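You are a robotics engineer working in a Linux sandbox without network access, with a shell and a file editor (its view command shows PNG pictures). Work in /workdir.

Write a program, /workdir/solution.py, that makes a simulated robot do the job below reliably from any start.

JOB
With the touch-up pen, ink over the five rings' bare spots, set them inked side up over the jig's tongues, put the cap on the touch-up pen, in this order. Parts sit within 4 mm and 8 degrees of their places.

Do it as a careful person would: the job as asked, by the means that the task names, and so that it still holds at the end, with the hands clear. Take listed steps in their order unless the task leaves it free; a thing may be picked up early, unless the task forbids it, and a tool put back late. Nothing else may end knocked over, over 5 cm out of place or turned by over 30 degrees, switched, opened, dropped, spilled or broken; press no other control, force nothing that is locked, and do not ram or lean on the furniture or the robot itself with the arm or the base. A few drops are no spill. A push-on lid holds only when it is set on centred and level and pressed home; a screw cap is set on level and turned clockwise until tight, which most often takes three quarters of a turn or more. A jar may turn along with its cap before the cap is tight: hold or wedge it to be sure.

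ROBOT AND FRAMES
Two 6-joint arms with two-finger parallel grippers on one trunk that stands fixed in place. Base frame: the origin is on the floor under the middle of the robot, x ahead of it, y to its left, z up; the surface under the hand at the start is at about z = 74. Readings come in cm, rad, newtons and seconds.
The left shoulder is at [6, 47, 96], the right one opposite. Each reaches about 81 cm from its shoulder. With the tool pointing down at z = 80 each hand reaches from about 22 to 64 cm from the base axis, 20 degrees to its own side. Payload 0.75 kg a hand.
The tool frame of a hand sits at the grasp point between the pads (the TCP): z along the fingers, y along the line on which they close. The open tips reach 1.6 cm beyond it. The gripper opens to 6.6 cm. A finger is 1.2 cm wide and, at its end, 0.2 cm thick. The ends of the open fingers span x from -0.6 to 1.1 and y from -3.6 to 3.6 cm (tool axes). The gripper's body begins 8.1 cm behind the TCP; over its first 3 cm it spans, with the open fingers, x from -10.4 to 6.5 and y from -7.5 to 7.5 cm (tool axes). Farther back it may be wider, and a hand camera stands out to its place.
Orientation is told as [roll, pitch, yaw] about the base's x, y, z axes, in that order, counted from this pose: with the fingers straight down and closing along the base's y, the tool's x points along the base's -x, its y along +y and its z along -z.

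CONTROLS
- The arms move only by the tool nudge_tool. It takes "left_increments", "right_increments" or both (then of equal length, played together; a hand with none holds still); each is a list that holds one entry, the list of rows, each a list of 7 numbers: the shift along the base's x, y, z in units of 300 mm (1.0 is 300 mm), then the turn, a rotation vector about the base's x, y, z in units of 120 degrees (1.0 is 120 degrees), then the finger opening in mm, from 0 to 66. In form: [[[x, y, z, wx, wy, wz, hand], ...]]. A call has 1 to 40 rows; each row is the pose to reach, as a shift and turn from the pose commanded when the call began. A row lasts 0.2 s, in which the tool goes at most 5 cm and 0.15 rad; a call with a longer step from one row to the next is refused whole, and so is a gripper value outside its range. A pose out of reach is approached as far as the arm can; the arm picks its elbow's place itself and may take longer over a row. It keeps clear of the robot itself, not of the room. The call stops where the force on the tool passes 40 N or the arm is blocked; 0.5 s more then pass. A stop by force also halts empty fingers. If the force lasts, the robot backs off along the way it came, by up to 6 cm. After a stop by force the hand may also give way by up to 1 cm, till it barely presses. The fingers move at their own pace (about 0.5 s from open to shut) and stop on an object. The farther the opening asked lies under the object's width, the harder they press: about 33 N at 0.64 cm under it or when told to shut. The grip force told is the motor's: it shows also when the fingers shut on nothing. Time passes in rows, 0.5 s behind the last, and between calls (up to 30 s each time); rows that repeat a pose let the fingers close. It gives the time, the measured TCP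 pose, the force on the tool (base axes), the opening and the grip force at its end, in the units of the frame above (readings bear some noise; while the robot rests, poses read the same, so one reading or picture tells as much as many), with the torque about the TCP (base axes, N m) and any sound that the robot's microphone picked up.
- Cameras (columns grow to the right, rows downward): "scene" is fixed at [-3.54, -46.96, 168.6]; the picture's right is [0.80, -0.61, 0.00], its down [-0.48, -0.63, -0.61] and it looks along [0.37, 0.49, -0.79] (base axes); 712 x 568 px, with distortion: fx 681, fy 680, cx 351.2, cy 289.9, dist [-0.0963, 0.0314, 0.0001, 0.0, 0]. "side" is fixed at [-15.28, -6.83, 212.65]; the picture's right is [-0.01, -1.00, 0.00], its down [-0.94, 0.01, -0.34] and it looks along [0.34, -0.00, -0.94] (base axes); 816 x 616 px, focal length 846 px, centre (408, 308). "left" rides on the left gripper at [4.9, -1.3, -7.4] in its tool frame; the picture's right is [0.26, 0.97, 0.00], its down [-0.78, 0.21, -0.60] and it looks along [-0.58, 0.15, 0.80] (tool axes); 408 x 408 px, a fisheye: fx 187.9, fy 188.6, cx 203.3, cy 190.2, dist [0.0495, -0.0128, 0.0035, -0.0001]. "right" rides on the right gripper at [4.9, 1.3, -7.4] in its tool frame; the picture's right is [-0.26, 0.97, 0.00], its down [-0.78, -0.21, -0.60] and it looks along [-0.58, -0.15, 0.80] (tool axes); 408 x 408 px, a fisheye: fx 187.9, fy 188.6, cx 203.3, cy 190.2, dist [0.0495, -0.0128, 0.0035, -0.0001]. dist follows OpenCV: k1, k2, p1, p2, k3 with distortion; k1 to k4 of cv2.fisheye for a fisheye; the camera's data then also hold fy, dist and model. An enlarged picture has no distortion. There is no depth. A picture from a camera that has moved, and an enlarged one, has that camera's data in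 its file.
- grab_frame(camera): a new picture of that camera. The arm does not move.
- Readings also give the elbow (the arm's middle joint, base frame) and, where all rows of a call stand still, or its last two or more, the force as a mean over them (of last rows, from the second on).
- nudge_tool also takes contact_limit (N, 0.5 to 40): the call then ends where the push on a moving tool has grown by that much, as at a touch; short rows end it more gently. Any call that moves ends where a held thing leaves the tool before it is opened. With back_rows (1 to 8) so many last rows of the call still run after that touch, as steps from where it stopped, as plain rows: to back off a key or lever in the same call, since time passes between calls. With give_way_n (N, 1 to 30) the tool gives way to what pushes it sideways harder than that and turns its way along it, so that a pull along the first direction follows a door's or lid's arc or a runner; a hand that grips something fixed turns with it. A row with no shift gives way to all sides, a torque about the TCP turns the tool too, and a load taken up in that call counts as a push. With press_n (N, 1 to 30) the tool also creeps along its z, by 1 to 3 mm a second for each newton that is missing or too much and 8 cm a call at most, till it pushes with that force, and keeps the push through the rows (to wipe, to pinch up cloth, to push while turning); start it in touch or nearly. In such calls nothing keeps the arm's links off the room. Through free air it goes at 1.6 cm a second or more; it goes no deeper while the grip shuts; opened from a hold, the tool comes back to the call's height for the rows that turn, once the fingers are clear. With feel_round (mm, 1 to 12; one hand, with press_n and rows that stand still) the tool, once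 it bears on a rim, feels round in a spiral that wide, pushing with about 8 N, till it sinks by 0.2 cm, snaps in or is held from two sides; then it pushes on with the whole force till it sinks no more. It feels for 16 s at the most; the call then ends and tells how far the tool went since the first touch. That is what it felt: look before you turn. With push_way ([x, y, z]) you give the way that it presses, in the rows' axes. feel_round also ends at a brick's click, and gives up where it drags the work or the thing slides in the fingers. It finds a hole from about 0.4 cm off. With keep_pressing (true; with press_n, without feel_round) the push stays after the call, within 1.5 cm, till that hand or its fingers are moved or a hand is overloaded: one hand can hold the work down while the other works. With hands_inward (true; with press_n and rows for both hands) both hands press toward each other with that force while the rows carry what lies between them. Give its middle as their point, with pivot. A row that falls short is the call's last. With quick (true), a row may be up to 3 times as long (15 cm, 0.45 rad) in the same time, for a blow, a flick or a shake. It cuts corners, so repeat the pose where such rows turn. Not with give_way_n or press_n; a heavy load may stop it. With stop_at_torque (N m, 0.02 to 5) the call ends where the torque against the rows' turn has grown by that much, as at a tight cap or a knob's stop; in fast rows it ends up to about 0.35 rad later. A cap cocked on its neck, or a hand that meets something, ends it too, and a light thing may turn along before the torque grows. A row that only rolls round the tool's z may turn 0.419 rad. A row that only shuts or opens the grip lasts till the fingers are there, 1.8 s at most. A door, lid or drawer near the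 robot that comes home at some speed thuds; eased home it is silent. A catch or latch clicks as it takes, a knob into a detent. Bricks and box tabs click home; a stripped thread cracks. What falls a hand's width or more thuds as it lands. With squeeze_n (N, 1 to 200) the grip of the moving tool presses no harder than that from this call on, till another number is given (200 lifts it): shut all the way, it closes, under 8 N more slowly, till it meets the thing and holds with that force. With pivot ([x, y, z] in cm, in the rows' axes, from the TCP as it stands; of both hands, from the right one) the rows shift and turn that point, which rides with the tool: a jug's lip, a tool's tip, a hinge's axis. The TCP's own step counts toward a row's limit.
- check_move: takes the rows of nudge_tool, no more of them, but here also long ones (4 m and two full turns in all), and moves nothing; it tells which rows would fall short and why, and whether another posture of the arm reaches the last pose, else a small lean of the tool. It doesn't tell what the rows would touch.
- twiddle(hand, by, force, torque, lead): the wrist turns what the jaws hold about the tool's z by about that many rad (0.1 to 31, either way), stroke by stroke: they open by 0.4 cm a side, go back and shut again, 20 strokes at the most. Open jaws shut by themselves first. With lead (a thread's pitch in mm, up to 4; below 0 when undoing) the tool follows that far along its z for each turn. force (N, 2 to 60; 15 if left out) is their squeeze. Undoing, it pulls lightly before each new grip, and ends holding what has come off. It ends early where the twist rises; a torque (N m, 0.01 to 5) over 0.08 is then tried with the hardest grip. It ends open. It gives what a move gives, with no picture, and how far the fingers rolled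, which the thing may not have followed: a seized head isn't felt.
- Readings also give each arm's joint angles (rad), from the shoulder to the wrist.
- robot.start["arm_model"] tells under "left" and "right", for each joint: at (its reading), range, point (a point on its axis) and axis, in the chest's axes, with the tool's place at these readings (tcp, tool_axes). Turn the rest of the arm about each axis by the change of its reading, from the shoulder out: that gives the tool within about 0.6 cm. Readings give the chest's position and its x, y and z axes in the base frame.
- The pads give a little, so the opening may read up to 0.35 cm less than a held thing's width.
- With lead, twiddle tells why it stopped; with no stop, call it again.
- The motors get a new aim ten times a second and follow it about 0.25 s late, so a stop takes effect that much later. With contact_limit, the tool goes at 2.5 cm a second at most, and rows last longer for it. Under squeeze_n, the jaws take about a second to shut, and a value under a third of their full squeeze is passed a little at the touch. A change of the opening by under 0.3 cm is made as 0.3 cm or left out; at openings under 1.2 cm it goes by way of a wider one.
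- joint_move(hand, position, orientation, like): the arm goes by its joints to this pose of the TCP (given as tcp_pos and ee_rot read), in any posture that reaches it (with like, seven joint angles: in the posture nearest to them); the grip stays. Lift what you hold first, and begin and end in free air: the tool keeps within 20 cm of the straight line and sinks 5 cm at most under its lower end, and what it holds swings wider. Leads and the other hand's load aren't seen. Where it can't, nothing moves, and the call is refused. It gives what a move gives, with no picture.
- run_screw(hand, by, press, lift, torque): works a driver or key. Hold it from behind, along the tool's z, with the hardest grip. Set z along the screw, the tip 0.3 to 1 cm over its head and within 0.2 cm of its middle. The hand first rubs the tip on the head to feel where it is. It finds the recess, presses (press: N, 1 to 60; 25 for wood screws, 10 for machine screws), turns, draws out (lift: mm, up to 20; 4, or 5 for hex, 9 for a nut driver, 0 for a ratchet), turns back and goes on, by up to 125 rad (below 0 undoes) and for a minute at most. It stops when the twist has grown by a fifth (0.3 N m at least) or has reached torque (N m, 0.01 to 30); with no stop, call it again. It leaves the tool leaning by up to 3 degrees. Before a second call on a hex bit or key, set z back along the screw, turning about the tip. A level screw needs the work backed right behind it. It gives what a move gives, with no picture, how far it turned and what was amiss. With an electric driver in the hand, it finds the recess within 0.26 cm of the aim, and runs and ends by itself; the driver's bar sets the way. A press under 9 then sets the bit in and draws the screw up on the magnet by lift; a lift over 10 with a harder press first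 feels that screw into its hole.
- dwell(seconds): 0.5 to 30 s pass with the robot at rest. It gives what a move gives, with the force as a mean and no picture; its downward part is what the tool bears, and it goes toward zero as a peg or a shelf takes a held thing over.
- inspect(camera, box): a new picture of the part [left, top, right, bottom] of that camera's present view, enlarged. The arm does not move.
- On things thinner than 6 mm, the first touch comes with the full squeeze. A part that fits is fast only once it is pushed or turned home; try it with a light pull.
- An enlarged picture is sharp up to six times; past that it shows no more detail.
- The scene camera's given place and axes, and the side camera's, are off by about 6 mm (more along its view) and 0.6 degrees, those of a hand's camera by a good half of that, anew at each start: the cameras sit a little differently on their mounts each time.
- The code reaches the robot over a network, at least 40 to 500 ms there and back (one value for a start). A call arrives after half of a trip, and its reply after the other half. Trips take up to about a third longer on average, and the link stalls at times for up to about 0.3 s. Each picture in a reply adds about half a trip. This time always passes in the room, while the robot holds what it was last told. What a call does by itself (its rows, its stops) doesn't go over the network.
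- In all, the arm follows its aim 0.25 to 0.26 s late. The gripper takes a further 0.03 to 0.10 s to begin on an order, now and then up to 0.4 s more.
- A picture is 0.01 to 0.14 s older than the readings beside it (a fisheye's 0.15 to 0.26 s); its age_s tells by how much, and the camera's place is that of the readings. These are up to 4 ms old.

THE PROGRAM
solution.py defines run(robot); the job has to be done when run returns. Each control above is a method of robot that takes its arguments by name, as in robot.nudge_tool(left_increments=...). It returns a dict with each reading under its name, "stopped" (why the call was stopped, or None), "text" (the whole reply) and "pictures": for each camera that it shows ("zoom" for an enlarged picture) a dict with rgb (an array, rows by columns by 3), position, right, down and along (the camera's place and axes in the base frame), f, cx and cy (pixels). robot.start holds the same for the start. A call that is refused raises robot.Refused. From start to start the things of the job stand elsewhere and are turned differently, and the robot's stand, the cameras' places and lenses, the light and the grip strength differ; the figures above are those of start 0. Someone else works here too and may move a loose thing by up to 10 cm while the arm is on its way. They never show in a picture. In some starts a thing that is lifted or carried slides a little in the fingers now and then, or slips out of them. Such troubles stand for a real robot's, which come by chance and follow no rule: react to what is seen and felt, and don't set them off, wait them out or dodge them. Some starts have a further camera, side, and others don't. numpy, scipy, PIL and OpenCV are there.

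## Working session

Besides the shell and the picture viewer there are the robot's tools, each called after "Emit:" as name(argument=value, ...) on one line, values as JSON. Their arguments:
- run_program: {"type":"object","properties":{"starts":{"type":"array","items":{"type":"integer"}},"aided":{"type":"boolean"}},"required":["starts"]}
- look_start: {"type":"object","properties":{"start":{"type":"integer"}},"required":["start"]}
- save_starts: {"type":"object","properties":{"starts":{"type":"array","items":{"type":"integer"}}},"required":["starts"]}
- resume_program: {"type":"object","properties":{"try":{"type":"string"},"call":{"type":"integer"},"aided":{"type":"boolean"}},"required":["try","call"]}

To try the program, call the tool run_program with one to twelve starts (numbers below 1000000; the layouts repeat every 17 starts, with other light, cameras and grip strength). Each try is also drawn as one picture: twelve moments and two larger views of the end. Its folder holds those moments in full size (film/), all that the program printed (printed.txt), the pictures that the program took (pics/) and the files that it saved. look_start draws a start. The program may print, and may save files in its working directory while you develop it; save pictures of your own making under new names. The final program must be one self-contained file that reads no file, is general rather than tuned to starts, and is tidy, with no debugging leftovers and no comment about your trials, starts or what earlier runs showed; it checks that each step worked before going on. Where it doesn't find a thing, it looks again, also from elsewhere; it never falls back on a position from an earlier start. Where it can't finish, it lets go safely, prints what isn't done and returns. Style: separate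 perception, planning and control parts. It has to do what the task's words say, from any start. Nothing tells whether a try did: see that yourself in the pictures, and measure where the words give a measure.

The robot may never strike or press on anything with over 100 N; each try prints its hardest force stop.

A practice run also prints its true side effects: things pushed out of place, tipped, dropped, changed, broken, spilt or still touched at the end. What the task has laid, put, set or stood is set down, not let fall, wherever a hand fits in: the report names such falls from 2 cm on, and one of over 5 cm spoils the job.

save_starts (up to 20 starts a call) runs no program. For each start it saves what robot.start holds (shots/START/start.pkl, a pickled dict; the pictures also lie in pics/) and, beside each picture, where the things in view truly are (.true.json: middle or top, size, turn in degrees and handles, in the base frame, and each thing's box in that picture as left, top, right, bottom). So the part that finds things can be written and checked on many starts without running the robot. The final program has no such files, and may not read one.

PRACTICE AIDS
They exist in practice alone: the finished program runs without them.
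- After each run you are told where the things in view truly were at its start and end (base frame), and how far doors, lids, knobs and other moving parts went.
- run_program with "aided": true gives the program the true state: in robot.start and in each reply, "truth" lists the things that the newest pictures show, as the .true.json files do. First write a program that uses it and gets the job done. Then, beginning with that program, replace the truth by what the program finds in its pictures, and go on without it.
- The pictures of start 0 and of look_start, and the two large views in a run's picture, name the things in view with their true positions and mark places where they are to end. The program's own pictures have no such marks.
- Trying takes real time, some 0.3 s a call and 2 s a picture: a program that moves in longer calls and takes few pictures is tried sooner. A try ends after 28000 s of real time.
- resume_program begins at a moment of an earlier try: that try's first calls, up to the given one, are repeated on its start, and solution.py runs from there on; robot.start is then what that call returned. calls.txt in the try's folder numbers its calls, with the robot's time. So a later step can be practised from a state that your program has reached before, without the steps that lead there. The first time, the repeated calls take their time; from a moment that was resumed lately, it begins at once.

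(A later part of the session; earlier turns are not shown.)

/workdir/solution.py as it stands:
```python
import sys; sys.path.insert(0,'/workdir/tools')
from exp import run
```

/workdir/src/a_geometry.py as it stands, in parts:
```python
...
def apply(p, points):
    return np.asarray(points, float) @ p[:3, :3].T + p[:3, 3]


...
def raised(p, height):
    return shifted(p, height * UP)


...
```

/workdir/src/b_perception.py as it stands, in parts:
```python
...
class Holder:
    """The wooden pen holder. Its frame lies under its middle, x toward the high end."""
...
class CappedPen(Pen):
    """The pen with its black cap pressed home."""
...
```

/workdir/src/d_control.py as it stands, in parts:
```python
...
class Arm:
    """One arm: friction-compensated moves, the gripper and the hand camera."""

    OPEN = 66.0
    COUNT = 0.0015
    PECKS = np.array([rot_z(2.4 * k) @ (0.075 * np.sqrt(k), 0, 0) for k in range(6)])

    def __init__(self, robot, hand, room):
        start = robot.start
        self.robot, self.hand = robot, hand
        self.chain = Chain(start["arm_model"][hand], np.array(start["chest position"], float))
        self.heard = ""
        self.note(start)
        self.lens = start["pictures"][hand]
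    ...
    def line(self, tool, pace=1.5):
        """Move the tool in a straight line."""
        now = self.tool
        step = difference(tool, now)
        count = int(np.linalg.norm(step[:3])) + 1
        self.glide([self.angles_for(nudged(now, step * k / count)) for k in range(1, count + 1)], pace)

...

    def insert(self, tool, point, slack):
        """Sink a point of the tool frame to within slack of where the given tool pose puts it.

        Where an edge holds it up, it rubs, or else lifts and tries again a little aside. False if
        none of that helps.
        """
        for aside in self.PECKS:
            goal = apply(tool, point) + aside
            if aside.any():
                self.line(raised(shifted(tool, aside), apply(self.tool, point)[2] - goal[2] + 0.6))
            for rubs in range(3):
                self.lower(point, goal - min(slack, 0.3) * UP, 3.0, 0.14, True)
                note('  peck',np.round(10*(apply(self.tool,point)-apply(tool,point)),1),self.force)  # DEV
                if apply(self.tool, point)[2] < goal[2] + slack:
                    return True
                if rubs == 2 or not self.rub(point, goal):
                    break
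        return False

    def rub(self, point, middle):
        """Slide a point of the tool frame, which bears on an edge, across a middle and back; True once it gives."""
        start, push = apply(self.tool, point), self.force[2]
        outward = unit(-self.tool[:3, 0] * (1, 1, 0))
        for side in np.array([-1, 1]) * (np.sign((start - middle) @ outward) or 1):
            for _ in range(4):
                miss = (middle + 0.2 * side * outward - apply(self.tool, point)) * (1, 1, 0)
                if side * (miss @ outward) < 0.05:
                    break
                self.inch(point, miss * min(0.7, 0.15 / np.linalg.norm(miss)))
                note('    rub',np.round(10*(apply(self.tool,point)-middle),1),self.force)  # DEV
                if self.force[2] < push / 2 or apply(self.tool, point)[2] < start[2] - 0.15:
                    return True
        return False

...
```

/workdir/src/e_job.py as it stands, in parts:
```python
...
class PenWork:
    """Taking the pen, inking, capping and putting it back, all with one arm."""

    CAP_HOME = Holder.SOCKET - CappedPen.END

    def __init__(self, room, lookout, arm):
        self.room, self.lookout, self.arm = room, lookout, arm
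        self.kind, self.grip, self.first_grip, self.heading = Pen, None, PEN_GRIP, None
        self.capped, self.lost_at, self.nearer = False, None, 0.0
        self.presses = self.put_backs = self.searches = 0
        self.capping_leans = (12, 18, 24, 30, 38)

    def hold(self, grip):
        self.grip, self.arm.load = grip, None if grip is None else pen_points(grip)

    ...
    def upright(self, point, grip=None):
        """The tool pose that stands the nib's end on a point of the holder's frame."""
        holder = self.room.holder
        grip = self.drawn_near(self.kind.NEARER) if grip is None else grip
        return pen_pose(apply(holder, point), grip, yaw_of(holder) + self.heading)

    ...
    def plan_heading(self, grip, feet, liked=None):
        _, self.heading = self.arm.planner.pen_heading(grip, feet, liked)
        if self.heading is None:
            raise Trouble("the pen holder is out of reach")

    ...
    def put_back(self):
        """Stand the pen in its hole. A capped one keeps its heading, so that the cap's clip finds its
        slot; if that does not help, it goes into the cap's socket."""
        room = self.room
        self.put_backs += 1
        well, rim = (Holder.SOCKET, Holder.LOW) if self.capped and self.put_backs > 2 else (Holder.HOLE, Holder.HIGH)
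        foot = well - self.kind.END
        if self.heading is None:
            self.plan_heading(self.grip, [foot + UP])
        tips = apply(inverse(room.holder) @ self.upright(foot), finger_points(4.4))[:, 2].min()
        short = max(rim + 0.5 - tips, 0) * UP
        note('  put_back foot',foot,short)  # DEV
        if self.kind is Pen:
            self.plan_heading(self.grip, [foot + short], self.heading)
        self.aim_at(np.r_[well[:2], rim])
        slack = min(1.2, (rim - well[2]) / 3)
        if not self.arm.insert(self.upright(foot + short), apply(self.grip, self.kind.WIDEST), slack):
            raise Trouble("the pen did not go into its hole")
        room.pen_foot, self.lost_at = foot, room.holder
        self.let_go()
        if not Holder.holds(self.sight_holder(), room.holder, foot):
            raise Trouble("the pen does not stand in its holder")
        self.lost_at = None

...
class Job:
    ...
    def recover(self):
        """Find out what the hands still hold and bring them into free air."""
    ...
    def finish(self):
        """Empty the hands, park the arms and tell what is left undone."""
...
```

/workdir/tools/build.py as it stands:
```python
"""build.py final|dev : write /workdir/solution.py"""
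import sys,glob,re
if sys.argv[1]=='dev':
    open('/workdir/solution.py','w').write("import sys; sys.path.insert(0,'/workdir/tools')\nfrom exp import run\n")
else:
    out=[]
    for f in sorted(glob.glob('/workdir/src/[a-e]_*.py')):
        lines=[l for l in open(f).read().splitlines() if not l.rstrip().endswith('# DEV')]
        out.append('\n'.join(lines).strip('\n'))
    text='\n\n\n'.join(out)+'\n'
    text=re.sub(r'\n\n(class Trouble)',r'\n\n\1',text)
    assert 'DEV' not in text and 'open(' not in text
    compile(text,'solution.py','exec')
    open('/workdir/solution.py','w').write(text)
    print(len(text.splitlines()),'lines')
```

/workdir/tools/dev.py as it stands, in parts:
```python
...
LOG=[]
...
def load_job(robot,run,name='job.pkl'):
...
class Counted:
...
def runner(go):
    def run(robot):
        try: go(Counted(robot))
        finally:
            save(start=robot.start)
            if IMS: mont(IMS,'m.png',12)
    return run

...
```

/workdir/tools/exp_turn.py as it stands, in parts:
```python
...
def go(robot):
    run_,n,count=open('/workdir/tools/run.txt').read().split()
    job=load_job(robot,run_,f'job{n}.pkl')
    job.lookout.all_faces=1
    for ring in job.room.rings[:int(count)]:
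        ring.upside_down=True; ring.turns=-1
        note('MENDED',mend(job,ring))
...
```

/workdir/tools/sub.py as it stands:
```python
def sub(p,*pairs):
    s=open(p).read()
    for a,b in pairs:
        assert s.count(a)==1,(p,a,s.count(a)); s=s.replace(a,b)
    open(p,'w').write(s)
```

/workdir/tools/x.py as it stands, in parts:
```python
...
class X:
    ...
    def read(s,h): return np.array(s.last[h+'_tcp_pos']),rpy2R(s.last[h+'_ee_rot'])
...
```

Emit:
resume_program(try="065_start119", call=746, aided=true)

```text
start 119: the program ran to its end; ended at 1412 s after 559 calls; force stops 0; side effects: tu pen is still touched; picture: runs/078_start119/film.png
truly, at the start (base frame, cm): touch-up pen middle [40.3, -33.3, 81.7], turned -101.0 degrees; drying jig middle [43.4, 4.0, 75.5], turned -90.0 degrees; coated ring middle [32.3, 22.8, 74.2], turned -115.0 degrees; coated ring middle [33.3, -17.9, 74.2], turned -4.0 degrees; coated ring middle [33.6, 5.6, 74.2], turned 152.0 degrees; coated ring middle [26.1, -3.2, 74.2], turned -51.0 degrees; coated ring middle [26.0, -19.6, 74.2], turned -13.0 degrees; pen holder middle [41.1, -30.1, 77.3], turned -101.0 degrees; pen cap middle [41.6, -27.2, 76.5], turned -101.0 degrees; drying leaflet middle [65.4, 16.4, 87.3], turned -97.0 degrees; lot basket middle [69.6, -38.0, 77.5], turned -86.0 degrees; ring bundle middle [39.7, -64.0, 76.1], turned -75.0 degrees
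truly, at the end (base frame, cm): touch-up pen middle [39.7, -33.4, 91.3], turned -111.0 degrees; drying jig middle [43.4, 4.0, 75.5], turned -90.0 degrees; coated ring middle [43.6, 19.2, 76.0], turned -90.0 degrees; coated ring middle [43.6, 11.6, 76.0], turned -90.0 degrees; coated ring middle [43.7, 4.0, 76.0], turned -90.0 degrees; coated ring middle [43.7, -3.6, 76.0], turned -90.0 degrees; coated ring middle [43.7, -11.2, 76.0], turned -90.0 degrees; pen cap middle [39.7, -33.5, 85.4], turned -112.0 degrees; pen holder middle [40.7, -30.4, 77.3], turned -108.0 degrees; lot basket middle [69.6, -38.0, 77.5], turned -86.0 degrees; ring bundle middle [39.7, -64.0, 76.1], turned -75.0 degrees; raw slider middle [28.9, 74.5, 76.5], turned -90.0 degrees; raw rectangle ring middle [33.2, 74.5, 76.5], turned -90.0 degrees; raw d-ring middle [37.5, 74.5, 76.6], turned -90.0 degrees; raw rectangle ring middle [41.8, 74.5, 76.5], turned -90.0 degrees; casting holder middle [39.6, 74.5, 74.8], turned -90.0 degrees
truly, parts that move: tray left inner wall turns from 90 (shut) to 0 (open) degrees: 0 at the start, 0 to 0 on the way, 0 at the end; tray left wall top turns from 90 (shut) to 0 (open) degrees: 0 at the start, 0 to 0 on the way, 0 at the end; tray left front ear turns from 90 (shut) to 0 (open) degrees: 0 at the start, 0 to 0 on the way, 0 at the end; tray left outer wall turns from 90 (shut) to 0 (open) degrees: 0 at the start, 0 to 0 on the way, 0 at the end
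 0 bias +0.0 at (0.3,-0.5|0) straight in
 1 bias -0.8 at (-0.6,-0.1|0) straight in
 2 bias +0.8 at (0.7,0.1|10) old gave False at (-1.4,-0.5) in False calls 7
 3 bias -1.6 at (-1.3,0.2|9) wide gave True at (-3.2,0.2) in True calls 13
 4 bias +0.0 at (-0.5,-0.2|-0) straight in
 5 bias -0.8 at (-1.3,-0.3|8) ring gave False at (-0.7,0.3) in False calls 12
 6 bias +0.8 at (0.6,0.1|8) old gave False at (-2.2,0.1) in False calls 8
 7 bias -1.6 at (-1.0,-0.1|8) wide gave False at (-3.2,-0.8) in False calls 15
 8 bias +0.0 at (1.2,0.3|6) ring gave True at (1.1,-0.2) in True calls 18
 9 bias -0.8 at (0.4,0.0|9) old gave False at (1.7,-0.4) in False calls 7
10 bias +0.8 at (1.6,0.5|9) wide gave True at (-1.0,0.1) in False calls 3
11 bias -1.6 at (-1.7,0.9|7) ring gave True at (-2.4,-0.8) in True calls 16
12 bias +0.0 at (-0.6,0.9|-0) straight in
13 bias -0.8 at (-0.0,-0.1|8) old gave False at (-0.1,-0.0) in False calls 6
14 bias +0.8 at (2.4,-0.3|7) wide gave True at (-3.4,0.2) in True calls 8
15 bias -1.6 at (-1.0,-0.1|7) ring gave False at (-1.3,-0.4) in False calls 15
16 bias +0.0 at (-0.0,0.3|7) old gave False at (-1.3,-0.6) in False calls 5
17 bias -0.8 at (-0.6,-0.1|8) wide gave True at (2.0,-0.4) in True calls 15
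18 bias +0.8 at (1.0,0.6|9) ring gave True at (-2.7,-0.7) in False calls 3
19 bias -1.6 at (-1.1,-0.3|8) old gave False at (-1.1,-0.1) in False calls 7
```

```bash
cd /workdir && python - <<'E'
import sys; sys.path.insert(0,'tools')
from sub import sub
sub('src/d_control.py',
 ("for k in range(6)])","for k in range(4)])"),
 ("def insert(self, tool, point, slack):","def insert(self, tool, point, slack, reach=0.2):"),
 ("Where an edge holds it up, it rubs, or else lifts and tries again a little aside. False if\n        none of that helps.",
  "Where an edge holds it up, it rubs as far as reach, or else lifts and tries again a little\n        aside. False if none of that helps."),
 ("not self.rub(point, goal):","not self.rub(point, goal, reach):"),
 ("def rub(self, point, middle):","def rub(self, point, middle, reach):"),
 ("            for _ in range(4):\n                miss = (middle + 0.2 * side * outward","            for _ in range(round(20 * reach)):\n                miss = (middle + reach * side * outward"),
)
sub('src/e_job.py',
 ("    CAP_HOME = Holder.SOCKET - CappedPen.END\n","    CAP_HOME = Holder.SOCKET - CappedPen.END\n    # The turns from one try to the next by which the cap's clip seeks its slot.\n    CLIP_TURNS = np.radians([0, 11, -22, 11])\n"),
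 ('''        """Stand the pen in its hole. A capped one keeps its heading, so that the cap's clip finds its
        slot; if that does not help, it goes into the cap's socket."""
        room = self.room
        self.put_backs += 1
        well, rim = (Holder.SOCKET, Holder.LOW) if self.capped and self.put_backs > 2 else (Holder.HOLE, Holder.HIGH)
        foot = well - self.kind.END
        if self.heading is None:
            self.plan_heading(self.grip, [foot + UP])
''','''        """Stand the pen in its hole. A capped one keeps near its heading, so that the cap's clip finds
        its slot; if that does not help, it goes into the cap's socket."""
        room = self.room
        turns = self.CLIP_TURNS[self.put_backs:] if self.capped else np.zeros(1)
        self.put_backs += self.capped
        well, rim = (Holder.HOLE, Holder.HIGH) if len(turns) else (Holder.SOCKET, Holder.LOW)
        foot = well - self.kind.END
        if self.heading is None:
            self.plan_heading(self.grip, [foot + UP])
        self.heading += turns[:1].sum()
'''),
 ('''        slack = min(1.2, (rim - well[2]) / 3)
        if not self.arm.insert(self.upright(foot + short), apply(self.grip, self.kind.WIDEST), slack):''',
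  '''        slack, reach = min(1.2, (rim - well[2]) / 3), 0.35 if self.capped else 0.2
        if not self.arm.insert(self.upright(foot + short), apply(self.grip, self.kind.WIDEST), slack, reach):'''),
)
E
grep -n "\.rub(\|\.insert(\|PECKS\|put_backs" src/*.py; sed -n '/def pen_heading/,/def /p' src/c_planning.py
cat > tools/exp.py <<'E'
from dev import *
RUN,CALL=open('/workdir/tools/run.txt').read().split()
class In(Exception): pass
def go(robot):
    job=load_job(robot,RUN,'job%s.pkl'%CALL); pen=job.pen; arm=pen.arm; room=job.room
    heading=float(pen.heading); real=pen.let_go
    def stop(): raise In
    for k in range(6):
        pen.let_go=stop if k<5 else real
        pen.put_backs,pen.heading=0,heading; n=Counted.n
        for attempt in range(7):
            try: pen.put_back(); break
            except In: break
            except Trouble as t: print('   ',t); job.recover()
        T={t['name']:t for t in arm.last_truth}
        print(k,'attempt',attempt,'calls',Counted.n-n,'foot',room.pen_foot,[(n,T[n]['yaw']) for n in('pen cap','pen holder') if n in T])
        if k<5: pen.lost_at=None; room.pen_foot=None; arm.line(raised(arm.tool,8),0.9)
    job.finish()
    LOG.clear()
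run=runner(go)
E
python /tmp/smoke.py; python tools/build.py dev
```

```text
src/d_control.py:23:    PECKS = np.array([rot_z(2.4 * k) @ (0.075 * np.sqrt(k), 0, 0) for k in range(4)])
src/d_control.py:268:        for aside in self.PECKS:
src/d_control.py:277:                if rubs == 2 or not self.rub(point, goal, reach):
src/e_job.py:275:        self.presses = self.put_backs = self.searches = 0
src/e_job.py:365:        room.pen_foot, self.first_grip, self.nearer, self.put_backs = None, grip, 0.0, 0
src/e_job.py:400:        turns = self.CLIP_TURNS[self.put_backs:] if self.capped else np.zeros(1)
src/e_job.py:401:        self.put_backs += self.capped
src/e_job.py:414:        if not self.arm.insert(self.upright(foot + short), apply(self.grip, self.kind.WIDEST), slack, reach):
src/e_job.py:433:        if not arm.insert(self.upright(self.CAP_HOME), self.end, 0.6):
src/e_job.py:477:        self.first_grip, self.put_backs = PEN_GRIP, 0
    def pen_heading(self, grip, feet, liked=None):
        """Cost and heading, from the holder's, with which the pen can go in and out at these feet."""
        options, holder = [], self.room.holder
        for yaw in HEADINGS if liked is None else liked + HEADINGS:
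            tools = [pen_pose(apply(holder, foot), grip, yaw_of(holder) + yaw) for foot in feet]
            cost = 0 if liked is None else (wrap(yaw - liked) / 0.2)**2
            options.append((cost, tools + [raised(tool, 8.5) for tool in tools] + [tools[0] @ pose((0, 0, -8))]))
        cost, tools = self.choose(options, 44.0, None, ("pen",))
        return cost, tools and wrap(np.arctan2(-tools[0][0, 1], tools[0][1, 1]) - yaw_of(holder))

    def pen_grip(self, leans, feet):
ok
```

Emit:
resume_program(try="065_start119", call=746, aided=true)

```text
start 119: the program ran to its end; ended at 1315 s after 438 calls; force stops 0; side effects: none; picture: runs/079_start119/film.png
truly, at the start (base frame, cm): touch-up pen middle [40.3, -33.3, 81.7], turned -101.0 degrees; drying jig middle [43.4, 4.0, 75.5], turned -90.0 degrees; coated ring middle [32.3, 22.8, 74.2], turned -115.0 degrees; coated ring middle [33.3, -17.9, 74.2], turned -4.0 degrees; coated ring middle [33.6, 5.6, 74.2], turned 152.0 degrees; coated ring middle [26.1, -3.2, 74.2], turned -51.0 degrees; coated ring middle [26.0, -19.6, 74.2], turned -13.0 degrees; pen holder middle [41.1, -30.1, 77.3], turned -101.0 degrees; pen cap middle [41.6, -27.2, 76.5], turned -101.0 degrees; drying leaflet middle [65.4, 16.4, 87.3], turned -97.0 degrees; lot basket middle [69.6, -38.0, 77.5], turned -86.0 degrees; ring bundle middle [39.7, -64.0, 76.1], turned -75.0 degrees
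truly, at the end (base frame, cm): touch-up pen middle [40.1, -33.4, 82.6], turned -109.0 degrees; drying jig middle [43.4, 4.0, 75.5], turned -90.0 degrees; coated ring middle [43.6, 19.2, 76.0], turned -90.0 degrees; coated ring middle [43.6, 11.6, 76.0], turned -90.0 degrees; coated ring middle [43.7, 4.0, 76.0], turned -90.0 degrees; coated ring middle [43.7, -3.6, 76.0], turned -90.0 degrees; coated ring middle [43.7, -11.2, 76.0], turned -90.0 degrees; ring bundle middle [39.7, -64.0, 76.1], turned -75.0 degrees; pen cap middle [40.1, -33.4, 76.6], turned -110.0 degrees; raw slider middle [28.9, 74.5, 76.5], turned -90.0 degrees; raw rectangle ring middle [33.2, 74.5, 76.5], turned -90.0 degrees; pen holder middle [41.0, -30.4, 77.3], turned -107.0 degrees; raw d-ring middle [37.5, 74.5, 76.6], turned -90.0 degrees; casting holder middle [39.6, 74.5, 74.8], turned -90.0 degrees; tray left inner wall middle [37.6, -76.7, 74.1], turned to 0.0 degrees (shut 90.0, open 0.0); tray left wall top middle [37.6, -79.5, 74.1], turned to 0.0 degrees (shut 90.0, open 0.0)
truly, parts that move: tray left inner wall turns from 90 (shut) to 0 (open) degrees: 0 at the start, 0 to 0 on the way, 0 at the end; tray left wall top turns from 90 (shut) to 0 (open) degrees: 0 at the start, 0 to 0 on the way, 0 at the end
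0 attempt 0 calls 68 foot [3.  0.  1.6] [('pen cap', -103.0), ('pen holder', -101.0)]
1 attempt 0 calls 65 foot [3.  0.  1.6] [('pen cap', -104.0), ('pen holder', -101.0)]
2 attempt 0 calls 67 foot [3.  0.  1.6] [('pen cap', -106.0), ('pen holder', -102.0)]
3 attempt 0 calls 115 foot [3.  0.  1.6] [('pen cap', -108.0), ('pen holder', -104.0)]
4 attempt 0 calls 56 foot [3.  0.  1.6] [('pen cap', -109.0), ('pen holder', -105.0)]
5 attempt 0 calls 60 foot [3.  0.  1.6] [('pen cap', -110.0), ('pen holder', -107.0)]
Done.
```

```bash
cd /workdir && echo "071_start3004 782" > tools/run.txt
```

```text
(no output)
```

Emit:
resume_program(try="071_start3004", call=782, aided=true)

```text
start 3004: the program ran to its end; ended at 1691 s after 741 calls; force stops 0; side effects: none; picture: runs/080_start3004/film.png
truly, at the start (base frame, cm): touch-up pen middle [32.3, -20.3, 81.7], turned -63.0 degrees; drying jig middle [48.4, 14.0, 75.5], turned -90.0 degrees; coated ring middle [34.5, 24.2, 74.2], turned -153.0 degrees; coated ring middle [38.9, 5.2, 74.2], turned 80.0 degrees; coated ring middle [25.0, 19.1, 74.2], turned 94.0 degrees; coated ring middle [31.2, 2.7, 74.2], turned -28.0 degrees; coated ring middle [56.7, -11.4, 74.2], turned -53.0 degrees; pen cap middle [29.6, -14.7, 76.5], turned -63.0 degrees; pen holder middle [30.9, -17.3, 77.3], turned -63.0 degrees; drying leaflet middle [71.0, 22.3, 87.3], turned -78.0 degrees
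truly, at the end (base frame, cm): touch-up pen middle [31.5, -20.4, 82.6], turned -57.0 degrees; drying jig middle [48.4, 14.0, 75.5], turned -90.0 degrees; coated ring middle [48.7, 29.1, 76.0], turned -90.0 degrees; coated ring middle [48.6, 21.6, 76.0], turned -90.0 degrees; coated ring middle [48.6, 14.1, 76.0], turned -91.0 degrees; coated ring middle [48.7, 6.4, 76.0], turned -90.0 degrees; coated ring middle [48.6, -1.2, 76.0], turned -90.0 degrees; ring bundle middle [44.7, -54.0, 76.1], turned -75.0 degrees; tray left inner wall middle [42.6, -66.7, 74.1], turned to 0.0 degrees (shut 90.0, open 0.0); tray left front ear middle [33.5, -72.2, 74.1], turned to 0.0 degrees (shut 90.0, open 0.0); tray left wall top middle [42.6, -69.5, 74.1], turned to 0.0 degrees (shut 90.0, open 0.0); tray left outer wall middle [42.6, -72.3, 74.1], turned to 0.0 degrees (shut 90.0, open 0.0); tray left back ear middle [51.7, -72.2, 74.1], turned to 0.0 degrees (shut 90.0, open 0.0); pen holder middle [30.6, -17.4, 77.3], turned -73.0 degrees; raw slider middle [33.9, 84.5, 76.5], turned -90.0 degrees; raw rectangle ring middle [38.2, 84.5, 76.5], turned -90.0 degrees
truly, parts that move: tray left inner wall turns from 90 (shut) to 0 (open) degrees: 0 at the start, 0 to 0 on the way, 0 at the end; tray left front ear turns from 90 (shut) to 0 (open) degrees: 0 at the start, 0 to 0 on the way, 0 at the end; tray left wall top turns from 90 (shut) to 0 (open) degrees: 0 at the start, 0 to 0 on the way, 0 at the end; tray left outer wall turns from 90 (shut) to 0 (open) degrees: 0 at the start, 0 to 0 on the way, 0 at the end; tray left back ear turns from 90 (shut) to 0 (open) degrees: 0 at the start, 0 to 0 on the way, 0 at the end
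0 attempt 0 calls 62 foot [3.  0.  1.6] [('pen cap', -64.0), ('pen holder', -63.0)]
1 attempt 0 calls 55 foot [3.  0.  1.6] [('pen cap', -66.0), ('pen holder', -63.0)]
2 attempt 0 calls 56 foot [3.  0.  1.6] [('pen cap', -70.0), ('pen holder', -64.0)]
3 attempt 0 calls 150 foot [3.  0.  1.6] [('pen cap', -72.0), ('pen holder', -66.0)]
    the pen did not go into its hole
4 attempt 1 calls 172 foot [3.  0.  1.6] [('pen cap', -66.0), ('pen holder', -69.0)]
    the pen did not go into its hole
5 attempt 1 calls 239 foot [3.  0.  1.6] [('pen cap', -68.0), ('pen holder', -73.0)]
Done.
```

```bash
cd /workdir && cp tools/exp.py tools/exp_putback.py && python tools/build.py final && awk 'length>120' solution.py | head; diff /tmp/final_072.py solution.py; cp solution.py /tmp/final_081.py; python -c "print([(s,s%17) for s in range(5006,5030)])"
```

```text
2734 lines
1542c1542
<     PECKS = np.array([rot_z(2.4 * k) @ (0.075 * np.sqrt(k), 0, 0) for k in range(6)])
---
>     PECKS = np.array([rot_z(2.4 * k) @ (0.075 * np.sqrt(k), 0, 0) for k in range(4)])
1771c1771
<     def insert(self, tool, point, slack):
---
>     def insert(self, tool, point, slack, reach=0.2):
1774,1775c1774,1775
<         Where an edge holds it up, it rubs, or else lifts and tries again a little aside. False if
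<         none of that helps.
---
>         Where an edge holds it up, it rubs as far as reach, or else lifts and tries again a little
>         aside. False if none of that helps.
1785c1785
<                 if rubs == 2 or not self.rub(point, goal):
---
>                 if rubs == 2 or not self.rub(point, goal, reach):
1789c1789
<     def rub(self, point, middle):
---
>     def rub(self, point, middle, reach):
1794,1795c1794,1795
<             for _ in range(4):
<                 miss = (middle + 0.2 * side * outward - apply(self.tool, point)) * (1, 1, 0)
---
>             for _ in range(round(20 * reach)):
>                 miss = (middle + reach * side * outward - apply(self.tool, point)) * (1, 1, 0)
2104a2105,2106
>     # The turns from one try to the next by which the cap's clip seeks its slot.
>     CLIP_TURNS = np.radians([0, 11, -22, 11])
2230,2231c2232,2233
<         """Stand the pen in its hole. A capped one keeps its heading, so that the cap's clip finds its
<         slot; if that does not help, it goes into the cap's socket."""
---
>         """Stand the pen in its hole. A capped one keeps near its heading, so that the cap's clip finds
>         its slot; if that does not help, it goes into the cap's socket."""
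2233,2234c2235,2237
<         self.put_backs += 1
<         well, rim = (Holder.SOCKET, Holder.LOW) if self.capped and self.put_backs > 2 else (Holder.HOLE, Holder.HIGH)
---
>         turns = self.CLIP_TURNS[self.put_backs:] if self.capped else np.zeros(1)
>         self.put_backs += self.capped
>         well, rim = (Holder.HOLE, Holder.HIGH) if len(turns) else (Holder.SOCKET, Holder.LOW)
2237a2241
>         self.heading += turns[:1].sum()
2243,2244c2247,2248
<         slack = min(1.2, (rim - well[2]) / 3)
<         if not self.arm.insert(self.upright(foot + short), apply(self.grip, self.kind.WIDEST), slack):
---
>         slack, reach = min(1.2, (rim - well[2]) / 3), 0.35 if self.capped else 0.2
>         if not self.arm.insert(self.upright(foot + short), apply(self.grip, self.kind.WIDEST), slack, reach):
[(5006, 8), (5007, 9), (5008, 10), (5009, 11), (5010, 12), (5011, 13), (5012, 14), (5013, 15), (5014, 16), (5015, 0), (5016, 1), (5017, 2), (5018, 3), (5019, 4), (5020, 5), (5021, 6), (5022, 7), (5023, 8), (5024, 9), (5025, 10), (5026, 11), (5027, 12), (5028, 13), (5029, 14)]
```

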